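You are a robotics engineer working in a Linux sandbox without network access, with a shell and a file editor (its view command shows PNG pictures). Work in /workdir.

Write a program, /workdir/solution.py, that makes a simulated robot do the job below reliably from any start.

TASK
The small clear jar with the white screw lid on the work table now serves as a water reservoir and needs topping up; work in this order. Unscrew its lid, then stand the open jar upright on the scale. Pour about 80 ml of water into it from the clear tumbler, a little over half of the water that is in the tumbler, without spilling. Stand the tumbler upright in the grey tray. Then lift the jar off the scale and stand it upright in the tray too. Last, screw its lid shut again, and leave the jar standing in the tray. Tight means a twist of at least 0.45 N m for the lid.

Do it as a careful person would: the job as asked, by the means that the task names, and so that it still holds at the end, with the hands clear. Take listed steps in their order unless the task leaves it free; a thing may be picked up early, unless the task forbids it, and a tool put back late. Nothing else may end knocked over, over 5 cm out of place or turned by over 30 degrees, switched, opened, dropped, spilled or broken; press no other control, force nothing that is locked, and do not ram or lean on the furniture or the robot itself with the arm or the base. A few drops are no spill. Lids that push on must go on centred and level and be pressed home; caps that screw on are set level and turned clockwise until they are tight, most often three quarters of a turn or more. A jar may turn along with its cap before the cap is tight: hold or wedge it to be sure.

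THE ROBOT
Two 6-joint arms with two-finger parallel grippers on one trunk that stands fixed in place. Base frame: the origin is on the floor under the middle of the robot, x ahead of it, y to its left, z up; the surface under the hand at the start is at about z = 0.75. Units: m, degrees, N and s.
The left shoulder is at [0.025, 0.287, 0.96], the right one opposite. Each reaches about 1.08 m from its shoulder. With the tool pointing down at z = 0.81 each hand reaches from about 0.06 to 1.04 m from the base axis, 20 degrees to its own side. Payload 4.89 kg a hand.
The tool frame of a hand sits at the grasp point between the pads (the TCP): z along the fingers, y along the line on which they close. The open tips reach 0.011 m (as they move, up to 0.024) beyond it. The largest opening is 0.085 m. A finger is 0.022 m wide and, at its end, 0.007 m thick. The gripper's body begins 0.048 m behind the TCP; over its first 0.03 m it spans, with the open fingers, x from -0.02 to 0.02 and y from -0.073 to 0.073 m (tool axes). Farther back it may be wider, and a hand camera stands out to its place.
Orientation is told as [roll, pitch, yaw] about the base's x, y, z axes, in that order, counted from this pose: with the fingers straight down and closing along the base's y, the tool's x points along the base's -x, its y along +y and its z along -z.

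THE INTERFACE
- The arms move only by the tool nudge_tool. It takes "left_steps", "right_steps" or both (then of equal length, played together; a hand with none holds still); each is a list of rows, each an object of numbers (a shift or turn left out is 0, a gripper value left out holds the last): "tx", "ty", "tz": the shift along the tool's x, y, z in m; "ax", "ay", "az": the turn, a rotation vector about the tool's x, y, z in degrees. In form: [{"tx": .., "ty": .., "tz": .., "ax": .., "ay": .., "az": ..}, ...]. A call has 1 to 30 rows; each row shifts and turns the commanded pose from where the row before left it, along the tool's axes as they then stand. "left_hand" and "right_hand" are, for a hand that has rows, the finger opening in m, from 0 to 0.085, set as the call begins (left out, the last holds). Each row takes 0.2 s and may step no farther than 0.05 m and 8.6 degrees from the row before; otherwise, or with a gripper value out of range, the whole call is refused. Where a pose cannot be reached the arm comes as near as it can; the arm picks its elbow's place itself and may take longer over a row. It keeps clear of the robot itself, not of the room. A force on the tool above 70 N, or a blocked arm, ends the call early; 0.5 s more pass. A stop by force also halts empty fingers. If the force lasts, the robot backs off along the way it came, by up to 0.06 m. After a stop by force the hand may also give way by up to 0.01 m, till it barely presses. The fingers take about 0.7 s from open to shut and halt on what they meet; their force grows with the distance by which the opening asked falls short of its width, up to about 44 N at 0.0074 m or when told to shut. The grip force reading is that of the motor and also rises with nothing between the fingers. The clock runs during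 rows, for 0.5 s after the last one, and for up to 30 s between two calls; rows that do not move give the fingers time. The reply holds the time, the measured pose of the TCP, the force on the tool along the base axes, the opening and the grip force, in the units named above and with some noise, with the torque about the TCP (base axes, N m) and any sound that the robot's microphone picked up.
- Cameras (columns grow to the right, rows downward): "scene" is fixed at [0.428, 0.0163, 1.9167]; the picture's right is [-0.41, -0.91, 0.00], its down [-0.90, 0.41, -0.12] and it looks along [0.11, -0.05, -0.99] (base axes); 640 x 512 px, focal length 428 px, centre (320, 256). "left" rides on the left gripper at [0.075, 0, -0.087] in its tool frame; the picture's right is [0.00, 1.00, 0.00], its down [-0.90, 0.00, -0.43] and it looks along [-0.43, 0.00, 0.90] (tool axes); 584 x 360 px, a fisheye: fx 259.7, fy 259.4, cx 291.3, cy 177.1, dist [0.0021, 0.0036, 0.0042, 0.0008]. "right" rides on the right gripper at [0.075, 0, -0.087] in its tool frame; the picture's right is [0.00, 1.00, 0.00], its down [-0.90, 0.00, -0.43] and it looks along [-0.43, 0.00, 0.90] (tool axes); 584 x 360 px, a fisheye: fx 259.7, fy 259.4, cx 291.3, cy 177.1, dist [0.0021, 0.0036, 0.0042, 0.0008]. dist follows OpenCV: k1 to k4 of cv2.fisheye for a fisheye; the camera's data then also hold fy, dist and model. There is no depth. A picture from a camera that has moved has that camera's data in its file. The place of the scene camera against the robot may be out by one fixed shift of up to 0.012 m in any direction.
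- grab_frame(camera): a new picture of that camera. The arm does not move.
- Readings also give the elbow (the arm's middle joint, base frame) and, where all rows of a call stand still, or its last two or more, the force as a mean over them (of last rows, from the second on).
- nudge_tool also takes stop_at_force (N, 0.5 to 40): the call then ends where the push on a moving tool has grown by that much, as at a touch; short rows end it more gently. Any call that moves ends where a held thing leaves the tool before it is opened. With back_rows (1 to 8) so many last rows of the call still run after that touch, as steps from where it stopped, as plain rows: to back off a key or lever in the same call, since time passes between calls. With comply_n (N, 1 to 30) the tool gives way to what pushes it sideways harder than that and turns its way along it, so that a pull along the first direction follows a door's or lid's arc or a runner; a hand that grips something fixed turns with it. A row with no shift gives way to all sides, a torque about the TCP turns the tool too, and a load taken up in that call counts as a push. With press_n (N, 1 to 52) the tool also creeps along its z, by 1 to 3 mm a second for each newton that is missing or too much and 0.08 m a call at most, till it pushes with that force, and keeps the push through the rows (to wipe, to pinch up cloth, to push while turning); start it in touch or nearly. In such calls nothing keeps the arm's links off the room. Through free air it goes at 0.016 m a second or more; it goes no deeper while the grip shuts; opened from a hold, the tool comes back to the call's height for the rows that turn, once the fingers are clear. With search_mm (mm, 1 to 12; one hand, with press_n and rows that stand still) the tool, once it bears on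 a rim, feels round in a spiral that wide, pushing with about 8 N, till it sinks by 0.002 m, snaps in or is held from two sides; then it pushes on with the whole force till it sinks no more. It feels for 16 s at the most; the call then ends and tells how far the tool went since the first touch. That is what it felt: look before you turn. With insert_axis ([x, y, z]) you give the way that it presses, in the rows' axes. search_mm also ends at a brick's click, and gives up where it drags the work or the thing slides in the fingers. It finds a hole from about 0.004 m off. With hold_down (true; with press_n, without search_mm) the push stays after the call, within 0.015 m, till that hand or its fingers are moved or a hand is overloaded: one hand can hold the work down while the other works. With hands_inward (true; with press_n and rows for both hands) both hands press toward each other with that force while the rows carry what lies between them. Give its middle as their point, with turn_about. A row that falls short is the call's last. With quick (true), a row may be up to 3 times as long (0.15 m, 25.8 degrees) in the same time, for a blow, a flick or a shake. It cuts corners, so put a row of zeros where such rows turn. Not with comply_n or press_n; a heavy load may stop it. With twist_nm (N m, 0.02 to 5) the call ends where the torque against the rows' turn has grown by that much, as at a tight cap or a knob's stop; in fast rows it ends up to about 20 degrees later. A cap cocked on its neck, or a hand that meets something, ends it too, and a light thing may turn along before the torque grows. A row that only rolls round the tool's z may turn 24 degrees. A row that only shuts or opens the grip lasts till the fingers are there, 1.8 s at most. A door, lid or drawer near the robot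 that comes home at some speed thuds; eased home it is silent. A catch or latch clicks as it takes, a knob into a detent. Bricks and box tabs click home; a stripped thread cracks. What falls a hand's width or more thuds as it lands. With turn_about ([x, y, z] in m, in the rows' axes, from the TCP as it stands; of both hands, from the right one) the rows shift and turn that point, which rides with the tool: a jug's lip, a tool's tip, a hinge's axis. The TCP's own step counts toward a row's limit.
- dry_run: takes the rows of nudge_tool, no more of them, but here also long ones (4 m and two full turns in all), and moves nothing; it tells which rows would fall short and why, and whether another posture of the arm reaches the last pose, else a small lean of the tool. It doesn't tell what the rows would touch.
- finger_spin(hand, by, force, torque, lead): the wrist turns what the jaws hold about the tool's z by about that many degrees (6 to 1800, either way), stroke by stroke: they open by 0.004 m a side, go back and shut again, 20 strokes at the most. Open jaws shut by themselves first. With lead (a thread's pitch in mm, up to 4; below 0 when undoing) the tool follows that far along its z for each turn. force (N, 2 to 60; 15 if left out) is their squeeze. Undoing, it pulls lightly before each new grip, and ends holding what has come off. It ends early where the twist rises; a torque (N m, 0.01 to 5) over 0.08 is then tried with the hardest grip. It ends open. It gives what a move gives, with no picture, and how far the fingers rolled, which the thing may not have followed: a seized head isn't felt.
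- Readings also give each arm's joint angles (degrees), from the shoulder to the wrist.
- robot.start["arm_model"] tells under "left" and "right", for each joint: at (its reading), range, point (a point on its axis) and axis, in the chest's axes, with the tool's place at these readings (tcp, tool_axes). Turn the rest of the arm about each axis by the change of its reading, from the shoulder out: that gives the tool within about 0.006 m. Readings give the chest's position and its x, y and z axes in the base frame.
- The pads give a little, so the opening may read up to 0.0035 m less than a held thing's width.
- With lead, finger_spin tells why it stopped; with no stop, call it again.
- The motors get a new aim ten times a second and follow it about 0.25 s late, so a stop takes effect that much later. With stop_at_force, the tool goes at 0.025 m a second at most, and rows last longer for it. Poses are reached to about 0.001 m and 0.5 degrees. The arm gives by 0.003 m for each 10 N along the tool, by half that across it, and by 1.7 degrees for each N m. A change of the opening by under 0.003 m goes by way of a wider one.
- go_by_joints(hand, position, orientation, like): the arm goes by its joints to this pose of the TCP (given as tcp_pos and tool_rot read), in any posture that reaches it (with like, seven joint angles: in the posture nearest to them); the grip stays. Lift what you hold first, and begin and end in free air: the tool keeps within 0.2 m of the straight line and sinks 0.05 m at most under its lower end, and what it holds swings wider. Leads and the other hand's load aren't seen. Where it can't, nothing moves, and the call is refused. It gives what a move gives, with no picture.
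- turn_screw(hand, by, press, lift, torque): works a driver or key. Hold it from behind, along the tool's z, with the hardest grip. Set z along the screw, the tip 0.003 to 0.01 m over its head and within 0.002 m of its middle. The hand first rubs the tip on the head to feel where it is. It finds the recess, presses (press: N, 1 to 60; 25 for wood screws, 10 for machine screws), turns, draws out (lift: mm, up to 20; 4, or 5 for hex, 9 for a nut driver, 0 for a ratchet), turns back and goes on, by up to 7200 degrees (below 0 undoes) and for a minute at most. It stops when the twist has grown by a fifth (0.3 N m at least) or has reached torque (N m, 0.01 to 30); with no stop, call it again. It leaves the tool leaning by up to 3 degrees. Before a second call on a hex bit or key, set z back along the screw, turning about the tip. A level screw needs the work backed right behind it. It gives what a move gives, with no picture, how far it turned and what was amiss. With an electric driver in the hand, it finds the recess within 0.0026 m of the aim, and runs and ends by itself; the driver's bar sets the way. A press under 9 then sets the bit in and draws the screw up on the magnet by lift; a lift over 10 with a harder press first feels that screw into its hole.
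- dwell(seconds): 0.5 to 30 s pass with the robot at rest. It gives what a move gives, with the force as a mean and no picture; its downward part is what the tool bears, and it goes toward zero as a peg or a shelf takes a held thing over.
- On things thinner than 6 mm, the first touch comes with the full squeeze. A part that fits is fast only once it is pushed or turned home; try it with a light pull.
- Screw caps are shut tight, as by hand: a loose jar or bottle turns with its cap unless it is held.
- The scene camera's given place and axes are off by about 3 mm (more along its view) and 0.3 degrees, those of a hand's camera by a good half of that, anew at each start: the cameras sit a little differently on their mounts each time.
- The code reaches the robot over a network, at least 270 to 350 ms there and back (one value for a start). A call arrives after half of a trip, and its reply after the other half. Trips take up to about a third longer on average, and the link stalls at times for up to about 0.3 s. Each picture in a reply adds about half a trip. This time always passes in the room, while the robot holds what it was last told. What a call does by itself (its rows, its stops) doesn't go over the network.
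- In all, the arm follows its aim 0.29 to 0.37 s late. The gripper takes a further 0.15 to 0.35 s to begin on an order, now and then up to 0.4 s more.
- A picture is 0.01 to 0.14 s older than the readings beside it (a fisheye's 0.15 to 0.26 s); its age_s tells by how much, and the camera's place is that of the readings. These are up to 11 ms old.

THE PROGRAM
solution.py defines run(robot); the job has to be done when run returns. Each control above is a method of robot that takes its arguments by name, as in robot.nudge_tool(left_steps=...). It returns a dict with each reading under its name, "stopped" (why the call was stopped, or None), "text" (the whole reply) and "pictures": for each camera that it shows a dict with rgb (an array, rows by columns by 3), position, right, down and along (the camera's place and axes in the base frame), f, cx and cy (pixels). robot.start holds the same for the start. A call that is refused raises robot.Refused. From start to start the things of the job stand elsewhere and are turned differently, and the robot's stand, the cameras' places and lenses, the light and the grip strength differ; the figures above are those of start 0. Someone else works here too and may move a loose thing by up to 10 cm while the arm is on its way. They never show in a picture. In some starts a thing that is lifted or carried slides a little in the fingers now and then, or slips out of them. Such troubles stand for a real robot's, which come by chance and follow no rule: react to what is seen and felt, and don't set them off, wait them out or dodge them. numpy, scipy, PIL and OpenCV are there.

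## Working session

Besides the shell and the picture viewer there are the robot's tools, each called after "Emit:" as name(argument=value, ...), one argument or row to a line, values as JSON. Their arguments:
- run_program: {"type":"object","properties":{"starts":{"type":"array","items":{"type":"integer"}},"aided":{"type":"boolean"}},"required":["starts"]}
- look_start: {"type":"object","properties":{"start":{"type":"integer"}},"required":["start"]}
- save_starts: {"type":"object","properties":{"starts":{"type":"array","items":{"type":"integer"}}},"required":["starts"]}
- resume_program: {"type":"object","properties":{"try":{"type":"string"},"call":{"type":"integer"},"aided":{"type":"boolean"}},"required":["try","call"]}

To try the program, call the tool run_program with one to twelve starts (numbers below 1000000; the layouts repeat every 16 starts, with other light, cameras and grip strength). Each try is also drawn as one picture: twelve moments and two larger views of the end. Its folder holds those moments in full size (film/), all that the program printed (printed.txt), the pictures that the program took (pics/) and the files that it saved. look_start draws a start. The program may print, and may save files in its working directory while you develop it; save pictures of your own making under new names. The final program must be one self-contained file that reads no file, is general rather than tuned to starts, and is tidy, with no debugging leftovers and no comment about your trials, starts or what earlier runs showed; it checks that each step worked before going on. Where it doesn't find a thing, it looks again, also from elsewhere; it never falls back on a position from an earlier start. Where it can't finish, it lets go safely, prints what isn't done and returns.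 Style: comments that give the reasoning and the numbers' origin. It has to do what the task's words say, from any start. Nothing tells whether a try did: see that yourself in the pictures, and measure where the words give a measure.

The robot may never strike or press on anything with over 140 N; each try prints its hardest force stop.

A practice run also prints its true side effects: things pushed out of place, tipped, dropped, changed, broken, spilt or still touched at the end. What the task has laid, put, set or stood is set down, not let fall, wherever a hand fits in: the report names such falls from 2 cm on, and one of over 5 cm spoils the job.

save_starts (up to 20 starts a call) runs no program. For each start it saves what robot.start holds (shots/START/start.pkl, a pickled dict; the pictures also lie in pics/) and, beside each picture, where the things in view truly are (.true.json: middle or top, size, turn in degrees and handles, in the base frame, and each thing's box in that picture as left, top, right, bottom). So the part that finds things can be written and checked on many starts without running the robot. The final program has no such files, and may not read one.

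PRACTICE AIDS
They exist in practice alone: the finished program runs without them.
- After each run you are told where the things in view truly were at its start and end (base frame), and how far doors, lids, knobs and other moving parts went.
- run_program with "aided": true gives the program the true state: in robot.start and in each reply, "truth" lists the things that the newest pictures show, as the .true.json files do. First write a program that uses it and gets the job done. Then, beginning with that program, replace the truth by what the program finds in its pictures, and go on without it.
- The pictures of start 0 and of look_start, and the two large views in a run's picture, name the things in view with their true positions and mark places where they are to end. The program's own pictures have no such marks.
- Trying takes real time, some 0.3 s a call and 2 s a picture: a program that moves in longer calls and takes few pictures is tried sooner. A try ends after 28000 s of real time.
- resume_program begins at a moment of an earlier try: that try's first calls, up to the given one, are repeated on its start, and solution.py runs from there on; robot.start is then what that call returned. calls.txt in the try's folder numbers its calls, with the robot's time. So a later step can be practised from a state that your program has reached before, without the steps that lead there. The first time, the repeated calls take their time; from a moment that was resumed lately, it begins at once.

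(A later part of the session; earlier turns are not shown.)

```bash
    """What the two arms can do with the things on the table, and what is known of where these are."""

    def __init__(self, robot):
        self.robot = robot
        readings = dict(robot.start)
        self.left, self.right = self.arms = [Arm(robot, readings, side) for side in ("left", "right")]
        # The jar is held on its label, under the lid; the tumbler low, so that the fingers clear the jar's mouth.
        self.jar = Vessel("jar", SHUT_JAR, self.right, 0.0716, height=0.078, short=0.006, dip=1)
        self.tumbler = Vessel("tumbler", TUMBLER, self.left, 0.0763, height=0.052, short=0.003, dip=16)
        self.lid = Lid("lid", LID, self.left, 0.0607)
        self.flats = {}                           # (x, y, yaw) of SCALE and TRAY

    # ---- what is where ----

    def loose(self, without=None):
        """The things whose own place is known; a lid that is on the jar has none."""
        return [t for t in (self.jar, self.tumbler, self.lid) if t is not without and t.place()[0] is not None]

    def on(self, flat, x, y, z):
        """A point given in the axes of the scale or the tray."""
        pose = self.flats[flat]
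        return at(pose, z) + turn(UP, pose[2]) @ [x, y, 0.0]

    def floor(self, xy):
        """For each place, the height of what a thing stands on there."""
        z = np.full(len(xy), TABLE)
        for flat, half, height in ((SCALE, SCALE_HALF, SCALE_TOP), (TRAY, TRAY_HALF, TRAY_FLOOR)):
            local = (xy - self.flats[flat][:2]) @ turn(UP, self.flats[flat][2])[:2, :2]
            z[(np.abs(local) < half).all(1)] = height
        return z

    def footing(self, xy):
        return at(xy, self.floor(np.array([xy[:2]]))[0])

    def vacant(self, xy, without=None):
        """One round thing fits another's model fairly well, so no find may overlap a known thing."""
        return all(norm(xy - t.place()[0][:2]) > 0.055 or t.place()[0][2] > TABLE + 0.1 for t in self.loose(without))

    def scene(self):
        return View(self.robot.grab_frame(camera="scene")["pictures"]["scene"])

    def hunt(self, name, find, ranges, step, enough, allowed, views=None):
        """Search with all cameras; if that fails, move the empty hands and search again."""
        for where in (None, (0.5, 0.4), (0.45, 0.2), (0.65, 0.25)):
            for arm in self.arms:
                if where and not arm.held:
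                    p = at(where, 1.12) * arm.mirror * [1, -1, 1]
                    self.travel(arm, p, from_side(25 * arm.mirror[1], 40) if arm.flipped else from_above(0))
            pose = locate(find, views or [self.scene()] + [arm.look() for arm in self.arms], ranges, step, enough, allowed)
            if pose is not None:
                return pose
            views = None
        raise Trouble(f"the {name} is not to be seen standing on the table")

    def hunt_for(self, thing, ranges, views=None):
        xy = self.hunt(thing.name, partial(thing.model.search, floor=self.floor), ranges, 0.005,
                       2.8 * thing.model.sure, partial(self.vacant, without=thing), views)
        thing.foot = self.footing(xy)

    def sight(self, thing, view):
        """Find a standing thing in a close picture, up to 0.12 from where it was, and tell if it is there."""
        fits = [fit for reach, step in ((0.008, 0.002), (0.12, 0.003))
                for fit in thing.model.search(view, near(thing.foot[:2], reach), step, self.floor)]
        score, xy = max((f for f in fits if self.vacant(f[1], thing)), key=lambda f: f[0], default=(0, None))
        if score > thing.model.sure:
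            thing.foot = self.footing(xy)
        return score > thing.model.sure

    def check_scene(self):
        """Someone may have moved a thing since it was last seen. Believe so where the scene camera shows it clearly
        better elsewhere; its error of up to 0.016 is put right by a close look when the hand gets there."""
        view = self.scene()

        def moved(find, pose, step, sure):
            here = find(view, near(pose, 0.02), 0.004)[0][0]
            score, there = find(view, near(pose[:2], 0.12) + near(pose, 0.03)[2:], step)[0]
            return there if score > max(sure, here + 0.12) else None
        for flat, pose in self.flats.items():
            there = moved(flat.search, pose, 0.012, 0.4)
            self.flats[flat] = pose if there is None else there
        for thing in self.loose():
            if thing.arm.held is not thing:
                there = moved(partial(thing.model.search, floor=self.floor), thing.foot[:2], 0.005, 1.5 * thing.model.sure)
                if there is not None and self.vacant(there, thing):
                    thing.foot = self.footing(there)

    def check_seat(self, thing):
        """See how the thing sits in the fingers now. Gives the picture."""
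        arm = thing.arm
        view = arm.look()
        score, foot, axis = thing.model.search_held(view, *thing.place(), arm.p, arm.R)
        if score < thing.model.sure - 0.04:
            raise Slipped(thing)
        # The fit's own scatter is 2 degrees for the glass, so a smaller lean is none.
        top, known = foot + thing.model.height * axis, thing.place()[1]
        axis = known if norm(axis - known) < np.radians(3.5) else axis
        thing.seat = (top - thing.model.height * axis - arm.p) @ arm.R, axis @ arm.R
        return view

    # ---- planning ----

    def tall(self, arm, without=None):
        """What an arm should stay well away from, as balls with a margin: the other arm and the round things."""
        other = self.left if arm is self.right else self.right
        return np.vstack([placed(other.present_shape(), np.zeros(3), margin=0.009)]
                         + [t.balls(*t.place(), 0.003 if t is self.lid else 0.008)
                            for t in self.loose(without) if t is not arm.held])

    def low(self):
        """What it may pass closely over: the scale and the tray's rim."""
        if len(self.flats) < 2:
            return np.array([[0, 0, 0, 0.0]])
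        top = grid(*[np.arange(0.01 - half, half - 0.009, 0.018) for half in SCALE_HALF], [SCALE_TOP - 0.011], [0.013])
        x, y = TRAY_HALF - 0.003
        corners = np.array([[x, y, 1], [x, -y, 1], [-x, -y, 1], [-x, y, 1]]) * [1, 1, TRAY_RIM - 0.003]
        rim = np.vstack([rod(corners[k - 1], corners[k], 0.005, 22) for k in range(4)])
        return np.vstack([placed(balls, at(self.flats[flat], 0), turn(UP, self.flats[flat][2]))
                          for flat, balls in ((SCALE, top), (TRAY, rim))])

    def travel(self, arm, p, R, step=0.04, without=None):
        """Go up, across and down to a pose by the lowest and straightest way that is clear, and a load goes round
        what is in its way rather than over it."""
        obstacles, here, axes = np.vstack([self.tall(arm, without), self.low()]), arm.p, arm.R
        load = arm.held.balls(*arm.held.seat) if arm.held else np.zeros((0, 4))

        def room(p, R):
            shape = arm.shape(p, R, arm.width, bend=3)
            return -1.0 if shape is None else gap(np.vstack([shape, placed(load, p, R)]), obstacles)

        def clear(path, least):
            return all(room(*path(s)) > least for s in np.linspace(0, 1, 1 + pieces(path, 0.015, 5))[1:])

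        def lowest(p, R):
            """The TCP's height at which hand and load are over the clutter."""
            balls = placed(np.vstack([hand_balls(arm.width), load]), p, R)
            return p[2] + CARRY - (balls[:, 2] - balls[:, 3]).min()
        heights = np.arange(max(lowest(here, axes), lowest(p, R)), 1.3, 0.04)
        bulges = (0, 0.05, -0.05, 0.1, -0.1, 0.15, -0.15, 0.2, -0.2) if arm.held else (0, 0.1, -0.1)
        # Both ends may lie within a margin, as where a thing stands; the way must not go deeper into it.
        at_start, at_end = (np.clip(room(*pose), -0.01, 0) - 0.001 for pose in ((here, axes), (p, R)))
        for z, bulge in sorted(product(heights, bulges), key=lambda way: way[0] * (10 if arm.held else 1) + abs(way[1])):
            a, b = at(here, max(z, here[2])), at(p, max(z, p[2]))
            up, across, down = straight(here, axes, a, axes), arm.swing(a, axes, b, R, bulge), straight(b, R, p, R)
            if clear(across, 0) and clear(up, at_start) and clear(down, at_end):
                stopped = arm.follow(up, across, down, step=step)
                if stopped and arm.held:
                    raise Slipped(arm.held)
                if stopped or norm(arm.p - p) > 0.02:
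                    raise Trouble(f"the {arm.side} arm was stopped on its way")
                return
        raise Trouble(f"the {arm.side} arm has no clear way")

    def best_grip(self, thing, foot, grips=None):
        """Of the hand's axes for taking or leaving a thing at foot, those with most room round the hand and in the
        elbow and with the wrist farthest from its singular line; None if none will do."""
        arm, tall, low = thing.arm, self.tall(thing.arm, thing), self.low()
        best = -np.inf, None
        for R in thing.grips() if grips is None else grips:
            p = thing.grip_point(foot, R)
            points = [p + shift for shift in thing.approach(R)] + [p + 0.04 * UP]
            shapes = [arm.shape(point, R) for point in points]
            if any(shape is None for shape in shapes):
                continue
            room, joints = gap(np.vstack(shapes), tall), np.array([arm.solve(q, R, arm.flipped)[0] for q in points])
            merit = (1000 * min(room, 0.03) + min(160 - joints[:, 2].max(), joints[:, 2].min(), 30)
                     - 0.15 * abs(abs(joints[-1, 4]) - 90) - 0.02 * abs(joints[-1, 5]))
            if room > 0 and gap(np.vstack(shapes), low) > 0 and merit > best[0]:
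                best = merit, R
        return best[1]

    # ---- moves ----

    def make_way(self, arm):
        """Take an empty hand up and out to its own side, where it is in nobody's way."""
        p = np.array([0.62, -0.45, 1.05]) if arm.flipped else np.array([0.52, -0.47, 1.12])
        self.travel(arm, p * arm.mirror, from_side(0, 15) if arm.flipped else from_above(0))

    def take_posture(self, arm, flipped):
        """The hand swings wide as the wrist turns over, so that is done high up and out at the side."""
        if arm.flipped != flipped:
            self.make_way(arm)
            p = np.array([0.64, -0.47, 1.08]) if flipped else np.array([0.52, -0.47, 1.12])
            arm.change_posture(p * arm.mirror, from_side(0, 15) if flipped else from_above(0), flipped)

    def close_on(self, thing, foot):
        """Shut the fingers and tell if they hold the thing. They bring it to their middle."""
        arm = thing.arm
        arm.grip(0.0)
        if abs(arm.width - thing.width) > 0.004:
            arm.grip(OPEN)
            return False
        foot = foot - arm.R[:, 1] * ((foot - arm.p) @ arm.R[:, 1])
        arm.held, thing.seat = thing, ((foot - arm.p) @ arm.R, UP @ arm.R)
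        return True

    def reach_round(self, thing, R, stages):
        """Bring the open fingers round a standing thing, looking at each stage whether it is still there."""
        arm = thing.arm
        for k in stages:
            aim = thing.foot
            p = thing.grip_point(aim, R) + thing.approach(R)[k]
            if k == 0:
                self.travel(arm, p, R)
            elif k == 1:
                arm.move(p, R)
            elif norm(p - arm.p) > 0.003:
                arm.move(p, R, **(dict(step=0.005, stop_at_force=5) if thing is self.lid else dict(step=0.012)))
            seen = self.sight(thing, arm.look())
            # The open fingers have 4 mm to spare on each side of the tumbler.
            if not seen or norm(thing.foot - aim) > (0.025, 0.008, 0.003)[k]:
                if k == 2:
                    arm.move(arm.p + thing.approach(R)[1], step=0.012)
                if not seen:
                    self.travel(arm, at(arm.p, max(arm.p[2], 1.0)), arm.R, without=thing)
                    self.hunt_for(thing, near(thing.foot[:2], 0.2))
                return False
        arm.settle(thing.grip_point(thing.foot, R), R, 0.0015)
        return True

    def take(self, thing, grips=None):
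        arm = thing.arm
        if arm.held is thing:
            return
        self.take_posture(arm, thing.flipped)
        for _ in range(6):
            if norm(thing.grip_point(thing.foot, arm.R) - arm.p) < 0.006:
                R, stages = arm.R, (2,)
            else:
                R, stages = self.best_grip(thing, thing.foot, grips), (0, 1, 2)
            if R is None:
                raise Trouble(f"there is no room to take the {thing.name}")
            if self.reach_round(thing, R, stages):
                if self.close_on(thing, thing.foot):
                    return
                arm.move(arm.p + thing.approach(R)[1], step=0.012)
        raise Trouble(f"the {thing.name} could not be gripped")

    def stand(self, thing, where, R, on_arrival=None):
        """Carry the held thing to where() and set it down there by feel; the fingers stay shut. on_arrival gets the
        picture taken over the place, and may correct it."""
        arm = thing.arm
        if R is None:
            raise Trouble(f"there is no room to set the {thing.name} down")
        for _ in range(3):
            self.travel(arm, *thing.carried_to(at(where(), CARRY), R), step=0.03)
            view = self.check_seat(thing)
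            if on_arrival:
                on_arrival(view)
            arm.settle(*thing.carried_to(at(where(), CARRY), R), 0.002)
            touched = (arm.touch((where()[2] + 0.005 - thing.place()[0][2]) * UP, force=5, step=0.004)
                       or arm.touch(-0.014 * UP))
            if touched and abs(thing.place()[0][2] - where()[2]) < 0.006:
                thing.foot = self.footing(thing.place()[0])
                return
        raise Trouble(f"the {thing.name} did not come to stand")

    def release(self, thing, leave=True):
        arm = thing.arm
        thing.foot, arm.held = self.footing(thing.place()[0]), None
        arm.grip(OPEN)
        if leave:
            arm.move(arm.p + (0.08 * UP if thing is self.lid else thing.approach(arm.R)[1] + 0.008 * UP), step=0.015)

    def put(self, thing, where, R, on_arrival=None, leave=True):
        """Stand it there, let go and see that it does stand there. Gives that picture."""
        self.stand(thing, where, R, on_arrival)
        self.release(thing, leave)
        view = thing.arm.look()
        if not self.sight(thing, view) or thing.foot[2] != where()[2]:
            raise Slipped(thing)
        return view

    def lower_and_release(self, thing):
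        """Whatever still hangs in the fingers is let down till it meets something, so that it does not fall."""
        arm = thing.arm
        if arm.held is thing:
            thing.foot, arm.held = thing.place()[0], None
            hand = placed(hand_balls(arm.width), arm.p, arm.R)
            depth = min(thing.foot[2] - TABLE + 0.005, (hand[:, 2] - hand[:, 3]).min() - TABLE - 0.002)
            if arm.width > 0.02 and depth > 0:
                arm.touch(-depth * UP, step=0.003)
            self.release(thing)
E
cat > src/50_job.py <<'E'


# ----------------------------------------------------------------------------------------------------------------
# The job
# ----------------------------------------------------------------------------------------------------------------

WANTED = 80                           # g of water
TIGHT = 0.7                           # N m: well over the 0.45 asked for, and no more than the lid had at first


class Job(Hands):
    """The steps. Each can be run again after a slip, and goes on from what is done by then."""

    def __init__(self, robot):
        super().__init__(robot)
        self.bare = None                          # spots on the table with nothing on them
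        self.lid_is_loose = False
        self.tare, self.pulses = None, 0

    def survey(self):
        """Each thing is sought where a hand can work with it, the scale with its display toward the robot."""
        pictures = self.robot.start["pictures"]
        views = [View(pictures["scene"])]
        for arm in self.arms:
            arm.mount = camera_mount(pictures[arm.side], arm.p, arm.R)
            views.append(View(pictures[arm.side], arm.p + arm.R @ arm.mount))
        self.bare = bare_spots(views, grid(np.arange(0.38, 0.63, 0.02), np.arange(-0.26, 0.35, 0.02)))
        ranges = [(0.5, 1.08), (-0.3, 0.35), (-90, 90)]
        tray = self.hunt("tray", TRAY.search, ranges, 0.012, 0.7, lambda pose: True, views)
        scale = self.hunt("scale", SCALE.search, ranges, 0.012, 0.7, lambda pose: norm((pose - tray)[:2]) > 0.15, views)
        self.flats = {TRAY: np.r_[tray[:2], (tray[2] + 90) % 180 - 90], SCALE: scale}
        for thing in (self.jar, self.tumbler):
            self.hunt_for(thing, [(0.32, 0.8), (-0.55, 0.4)], views)

    # ---- the lid ----

    def strokes(self, foot, obstacles, leans=Lid.LEANS):
        """How the left hand can turn the lid of a jar at foot: the lean and the two end azimuths of its longest
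        stroke, a degree of lean counting as 0.7 of stroke. The stroke's length comes first in the result."""
        best = -np.inf, None
        for lean in leans:
            first = None
            for azimuth, R in zip(Lid.AZIMUTHS, self.lid.grips(lean)):
                shape = self.left.shape(self.lid.grip_point(foot + LID_LOOSE * UP, R), R, 0.074, bend=16)
                first = None if shape is None or gap(shape, obstacles) < 0 else azimuth if first is None else first
                if first is not None and azimuth - first >= 30 and azimuth - first - 0.7 * lean > best[0]:
                    best = azimuth - first - 0.7 * lean, (lean, first, azimuth)
        return best

    def strokes_if(self, foot, R):
        """The same, were the right hand to hold the jar at foot with the axes R."""
        shape = None if R is None else self.right.shape(self.jar.grip_point(foot, R), R, self.jar.width, bend=14)
        if shape is None:
            return -np.inf, None
        return self.strokes(foot, np.vstack([placed(shape, np.zeros(3), margin=0.009),
                                             self.tumbler.balls(*self.tumbler.place(), 0.008)]))

    def planned_strokes(self, leans=Lid.LEANS):
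        plan = self.strokes(self.jar.place()[0], self.tall(self.left, self.jar), leans)[1]
        if plan is None:
            raise Trouble("the left hand has no room to turn the lid")
        return plan

    def spots(self, home):
        """The bare spots a hand's width from jar and tumbler, the nearest to home first."""
        feet = [at(xy, TABLE) for xy in self.bare if self.footing(xy)[2] == TABLE
                and all(norm(xy - t.place()[0][:2]) > 0.14 for t in self.loose() if t.arm.held is not t)]
        return sorted(feet, key=lambda foot: norm(foot[:2] - home))

    def hold_jar(self):
        """Hold the jar standing where the left hand can give its lid long strokes; carry it there if need be."""
        self.take(self.jar)
        if self.strokes_if(self.jar.foot, self.right.R)[0] >= 120:
            return
        for foot in self.spots((0.5, -0.14))[::3]:
            R = self.best_grip(self.jar, foot)
            if self.strokes_if(foot, R)[0] >= 120:
                return self.stand(self.jar, lambda: foot, R)
        raise Trouble("there is no place at which both hands can work on the jar")

    def grip_lid(self, bottom, R):
        """Shut the left hand, which is open round the lid or over it, on the lid that is on the jar."""
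        p = self.lid.grip_point(bottom, R)
        if norm(p - self.left.p) > 0.005:
            self.left.move(p, R, step=0.012)
        self.left.settle(p, R)
        if not self.close_on(self.lid, bottom):
            raise Trouble("the fingers did not find the lid on the jar")

    def next_stroke(self, azimuth, lean):
        """Let go of the lid, swing round it to this azimuth and take it again."""
        bottom, self.left.held = self.lid.place()[0], None
        self.left.grip(0.073)
        p, R = self.left.p, self.left.R
        back = azimuth - self.azimuth()
        self.left.follow(lambda s: (p, turn(UP, s * back) @ R), spin=8.4)
        self.grip_lid(at(self.jar.place()[0], bottom[2]), from_above(azimuth, lean))

    def azimuth(self):
        """That of the left hand while it works from above."""
        return (bearing(self.left.R[:, 1]) + 120) % 360 - 210

    def lid_on_jar(self):
        """Where the right hand's camera sees the lid's lower edge on the jar, or None if the jar is open."""
        view, top = self.right.look(), self.jar.place()[0] + 0.112 * UP
        ranges = near(top[:2], 0.012) + [(top[2] - 0.009, top[2] + 0.009)]
        score, bottom = search(view, partial(LID.rate, view), ranges, (0.0015,) * 3, top)[0]
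        return bottom if score > LID.sure else None

    def lift_lid(self, bottom):
        """Turn the lid anticlockwise till a light pull takes it off the held jar."""
        left = self.left
        lean, low, high = self.planned_strokes()
        R = from_above(low, lean)
        self.travel(left, self.lid.grip_point(bottom, R) + 0.04 * UP, R)
        self.grip_lid(bottom, R)
        turned = 0
        # The thread is three quarters of a turn long; three turns allow for fingers that slide on the lid.
        while turned < 1080:
            self.lid_is_loose |= turned > 300
            if self.lid_is_loose:
                before = left.p
                if not left.touch(0.008 * UP, force=7, step=0.002):
                    left.move(left.p + 0.018 * UP, step=0.008)
                    return
                left.move(before)
            if turned:
                self.next_stroke(low, lean)
            # It breaks away within 15 degrees, and is given time for that.
            gently = 0 if turned else 15
            for angle, spin in ((gently, 2.5), (high - low - gently, 8.4)):
                left.follow(left.screw(self.jar.place()[0], angle), spin=spin)
            turned += high - low
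        raise Trouble("the lid does not come off")

    def open_jar(self):
        """Unscrew the lid and lay it on a bare spot on the left, out of the way of the right arm."""
        if self.left.p[1] < 0.3 and self.jar.model is SHUT_JAR and not self.right.held:
            self.make_way(self.left)
        if self.jar.model is SHUT_JAR:
            self.hold_jar()
        bottom = self.lid_on_jar()
        if bottom is None and not self.lid_is_loose:
            raise Slipped(self.jar)
        if bottom is not None:
            self.lift_lid(bottom)
        self.jar.model = OPEN_JAR
        if self.left.held:
            self.check_scene()
            lean = np.degrees(np.arccos(-self.left.R[2, 2]))
            plans = ((foot, self.best_grip(self.lid, foot, self.lid.grips(lean))) for foot in self.spots((0.48, 0.2)))
            foot, R = next((plan for plan in plans if plan[1] is not None), (None, None))
            self.put(self.lid, lambda: foot, R)
        elif not self.sight(self.lid, self.left.look()):
            self.hunt_for(self.lid, near(self.lid.foot[:2], 0.3))

    # ---- the water ----

    def jar_to_scale(self):
        self.take_posture(self.left, True)
        self.take(self.jar)
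        pan = self.on(SCALE, PAN_X, 0, SCALE_TOP)
        self.put(self.jar, lambda: pan, self.best_grip(self.jar, pan))

    def weigh(self):
        """Read the scale with the right hand's camera, from the right, where the left hand never comes. None if
        it can be read from none of three places."""
        pose = np.r_[self.on(SCALE, DISPLAY_X, 0, 0)[:2], self.flats[SCALE][2]]
        for azimuth, dip in ((50, 20), (35, 30), (65, 30)):
            p, R = at(pose, SCALE_TOP + 0.047) - 0.04 * heading(azimuth), from_side(azimuth, dip)
            if norm(self.right.p - p) > 0.005:
                self.travel(self.right, p, R)
            grams = read_display(self.right.look(), pose)
            if grams is not None:
                return grams
        return None

    def pouring_pose(self, azimuth, tilt, past=0.002, over=None):
        """The left hand's pose with the tumbler tilted and its lip past the middle of the jar's mouth and over it.
        It tilts 50 degrees to the right of the fingers, which keeps the wrist off the table and the camera off the
        jar. The lip is as low as lets the wall clear the neck by 6 mm, so that what creeps down the outside still
        drops into the jar."""
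        if over is None:
            over = 0.006 + (NECK_R + past) / np.tan(np.radians(tilt))
        toward = heading(azimuth - 50)
        p, R = self.tumbler.carried_to(-TUMBLER_H * UP - TUMBLER_R * toward, from_side(azimuth, self.tumbler.dip))
        tip = turn(np.cross(UP, toward), tilt)
        return self.jar.foot + (JAR_H + over) * UP + past * toward + tip @ p, tip @ R

    def tilting(self, azimuth):
        """The path from upright beside the jar to 42 degrees over it; the water begins to run at 48."""
        return lambda s: self.pouring_pose(azimuth, 42 * s, -0.055 + 0.057 * s ** 1.5, 0.05 - 0.011 * s ** 3)

    def pour(self):
        """A slow stream clings to the glass and runs down outside, so the water goes over in one brisk dip, and
        the scale tells whether another is needed."""
        left, tumbler = self.left, self.tumbler
        self.make_way(self.right)
        self.take(tumbler)
        self.check_scene()
        azimuth = next((a for a in (-35, -45, -25, -55, -15) if all(
            left.shape(*pose) is not None for pose in (self.tilting(a)(0), self.pouring_pose(a, 72)))), None)
        if azimuth is None:
            raise Trouble("the left hand cannot pour into the jar where it stands")
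        beside = at(self.jar.foot - 0.14 * heading(azimuth - 50), CARRY)
        self.travel(left, *tumbler.carried_to(beside, from_side(azimuth, tumbler.dip)), step=0.03)
        grams = self.weigh()
        self.tare = self.tare if self.pulses else grams
        self.check_seat(tumbler)
        left.follow(straight(left.p, left.R, *self.tilting(azimuth)(0)), self.tilting(azimuth), step=0.015, spin=5)
        left.settle(*self.tilting(azimuth)(1), 0.0015)
        poured = 0 if None in (grams, self.tare) else grams - self.tare
        while self.pulses < 4 and poured < WANTED - 7:
            tilts = (45, 51, 58, 64) + (67.5,) * 5 + (62, 54, 47, 44)
            self.pulses += 1
            left.play(rows_through([(left.p, left.R)] + [self.pouring_pose(azimuth, tilt) for tilt in tilts]))
            grams = self.weigh()
            print("scale:", self.tare, grams)
            break
        left.follow(straight(left.p, left.R, *self.tilting(azimuth)(1)), lambda s: self.tilting(azimuth)(1 - s),
                    straight(*self.tilting(azimuth)(0), *tumbler.carried_to(beside, from_side(azimuth, tumbler.dip))),
                    step=0.015, spin=5)

    # ---- the tray ----

    def sight_tray(self, view):
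        score, pose = TRAY.search(view, near(self.flats[TRAY], 0.018), 0.003)[0]
        if score > 0.22:
            self.flats[TRAY] = pose

    def tumbler_to_tray(self):
        """It goes to the tray's left end, 0.013 from the rim, which leaves most room for the work on the jar."""
        self.take(self.tumbler)
        self.check_scene()
        where = partial(self.on, TRAY, -0.02, 0.072, TRAY_FLOOR)
        self.sight_tray(self.put(self.tumbler, where, self.best_grip(self.tumbler, where()), self.sight_tray))
        self.take_posture(self.left, False)

    def jar_to_tray(self):
        """It goes along the tray's near side, 0.010 from the rim, to where the left hand gets the longest strokes."""
        self.take_posture(self.left, False)
        self.take(self.jar)
        plans = []
        for along in (-0.035, -0.055, -0.075):
            foot = self.on(TRAY, -0.031, along, TRAY_FLOOR)
            for azimuth in (30, 35, 40, 45):
                R = self.best_grip(self.jar, foot, [from_side(azimuth, self.jar.dip)])
                plans.append((self.strokes_if(foot, R)[0], foot, R))
        _, foot, R = max(plans, key=lambda plan: plan[0])
        self.put(self.jar, lambda: foot, R, leave=False)

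    def lay_lid_on(self, R):
        """Bring the held lid down over the neck. It drops on only within 1.5 mm; off that it stays on the rim,
        9 mm higher, and the hand then feels round for the neck."""
        left, lid = self.left, self.lid
        for _ in range(3):
            self.travel(left, *lid.carried_to(self.jar.place()[0] + (JAR_H + 0.025) * UP, R), step=0.03)
            self.check_seat(lid)
            self.check_seat(self.jar)
            foot, axis = self.jar.place()
            over = lid.carried_to(foot + (JAR_H + 0.004) * axis, R)
            left.move(*over, step=0.01)
            left.settle(*over, 0.0006)
            left.touch(-0.02 * UP, force=4)
            if lid.place()[0][2] - foot[2] > LID_LOOSE + 0.003:
                left.play([{}], press_n=8, search_mm=4, insert_axis=(-UP @ left.R).tolist())
            if lid.place()[0][2] - foot[2] < LID_LOOSE + 0.003:
                return
            left.move(left.p + 0.02 * UP, step=0.008)
        raise Trouble("the lid does not go over the neck")

    def tighten(self, lean, low, high):
        """Turn the lid clockwise, briskly till the twist rises, then by degrees: from there it grows by 0.03 N m a
        degree. Tells if it got tight."""
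        left, turned, near_end = self.left, 0, False
        while turned < 900:
            start, centre = self.azimuth(), self.jar.place()[0]
            if start - low < 8:
                self.next_stroke(high, lean)
                continue
            if near_end:
                left.follow(left.screw(centre, -np.clip((TIGHT + 0.05 - left.twist) / 0.04, 3, 8)), spin=3)
                if left.twist > TIGHT - 0.05:
                    return True
            else:
                near_end = left.follow(left.screw(centre, low - start), spin=6, twist_nm=0.25) is not None
            turned += max(start - self.azimuth(), 10)
        return False

    def shut_jar(self):
        left, lid = self.left, self.lid
        if lid.foot[2] > TABLE + 0.1:
            self.take(self.jar)
        lean, low, high = self.planned_strokes()
        self.take(lid, lid.grips(lean))
        self.take(self.jar)
        self.lay_lid_on(from_above(high, lean))
        tight = self.tighten(lean, low, high)
        left.held, lid.foot = None, None
        left.grip(0.076)
        left.move(left.p + 0.08 * UP)
        bottom = self.lid_on_jar()
        if not tight or bottom is None or bottom[2] - self.jar.place()[0][2] > LID_SHUT + 0.002:
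            raise Trouble("the lid is not tight")
        self.jar.model = SHUT_JAR
        self.release(self.jar)
        if not self.sight(self.jar, self.right.look()) or self.jar.foot[2] != TRAY_FLOOR:
            raise Trouble("the jar does not stand in the tray")

    # ---- the whole ----

    def attempt(self, step):
        for _ in range(5):
            try:
                return step()
            except Slipped as slip:
                print(f"The {slip.args[0].name} slipped; taking it again.")
                self.lower_and_release(slip.args[0])
        raise Trouble("things keep slipping from the fingers")

    def run(self):
        steps = {"find the things": self.survey, "unscrew the lid": self.open_jar,
                 "stand the jar on the scale": self.jar_to_scale, "pour the water": self.pour,
                 "stand the tumbler in the tray": self.tumbler_to_tray, "stand the jar in the tray": self.jar_to_tray,
                 "screw the lid shut": self.shut_jar}
        for k, step in enumerate(steps.values()):
            try:
                self.attempt(step)
            except (Trouble, self.robot.Refused) as trouble:
                print(f"Stopped: {trouble}. Not done: {', '.join(list(steps)[k:])}.")
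                for arm in self.arms:
                    if arm.held:
                        self.lower_and_release(arm.held)
                return
        print("Done.")


def run(robot):
    Job(robot).run()
E
python - <<'E'
h=open('/workdir/src/10_head.py').read()
h=h.replace('''def norm(v):''','''def upright(axis):
    """The least turn that makes this axis point up."""
    return turn(np.cross(axis, UP), np.degrees(1 / np.sinc(np.arccos(min(axis[2], 1.0)) / np.pi)))


def norm(v):''')
open('/workdir/src/10_head.py','w').write(h)
E
sed -i 's/\[1-3\]\*/[1-5]*/' dev/lib.py; cat runs/006_start0/calls.txt | head -12; python - <<'E'
import pickle
s=pickle.load(open('/workdir/shots/0/start.pkl','rb')); print([k for k in s])
E
```

```text
1 3.3 s nudge_tool
2 5.6 s nudge_tool
3 9.9 s go_by_joints
4 10.3 s grab_frame
5 13.9 s nudge_tool
6 15.5 s nudge_tool
7 15.8 s grab_frame
8 18.2 s nudge_tool
9 18.6 s grab_frame
10 21.2 s nudge_tool
11 22.8 s nudge_tool
12 23.2 s grab_frame
['stopped', 'text', 'time', 'left_tcp_pos', 'left_tool_rot', 'left_contact_force', 'left_ft_torque', 'left_width', 'left_grip_force', 'left_joint angles', 'left_elbow', 'right_tcp_pos', 'right_tool_rot', 'right_contact_force', 'right_ft_torque', 'right_width', 'right_grip_force', 'right_joint angles', 'right_elbow', 'chest position', 'chest axes', 'pictures', 'arm_model']
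```

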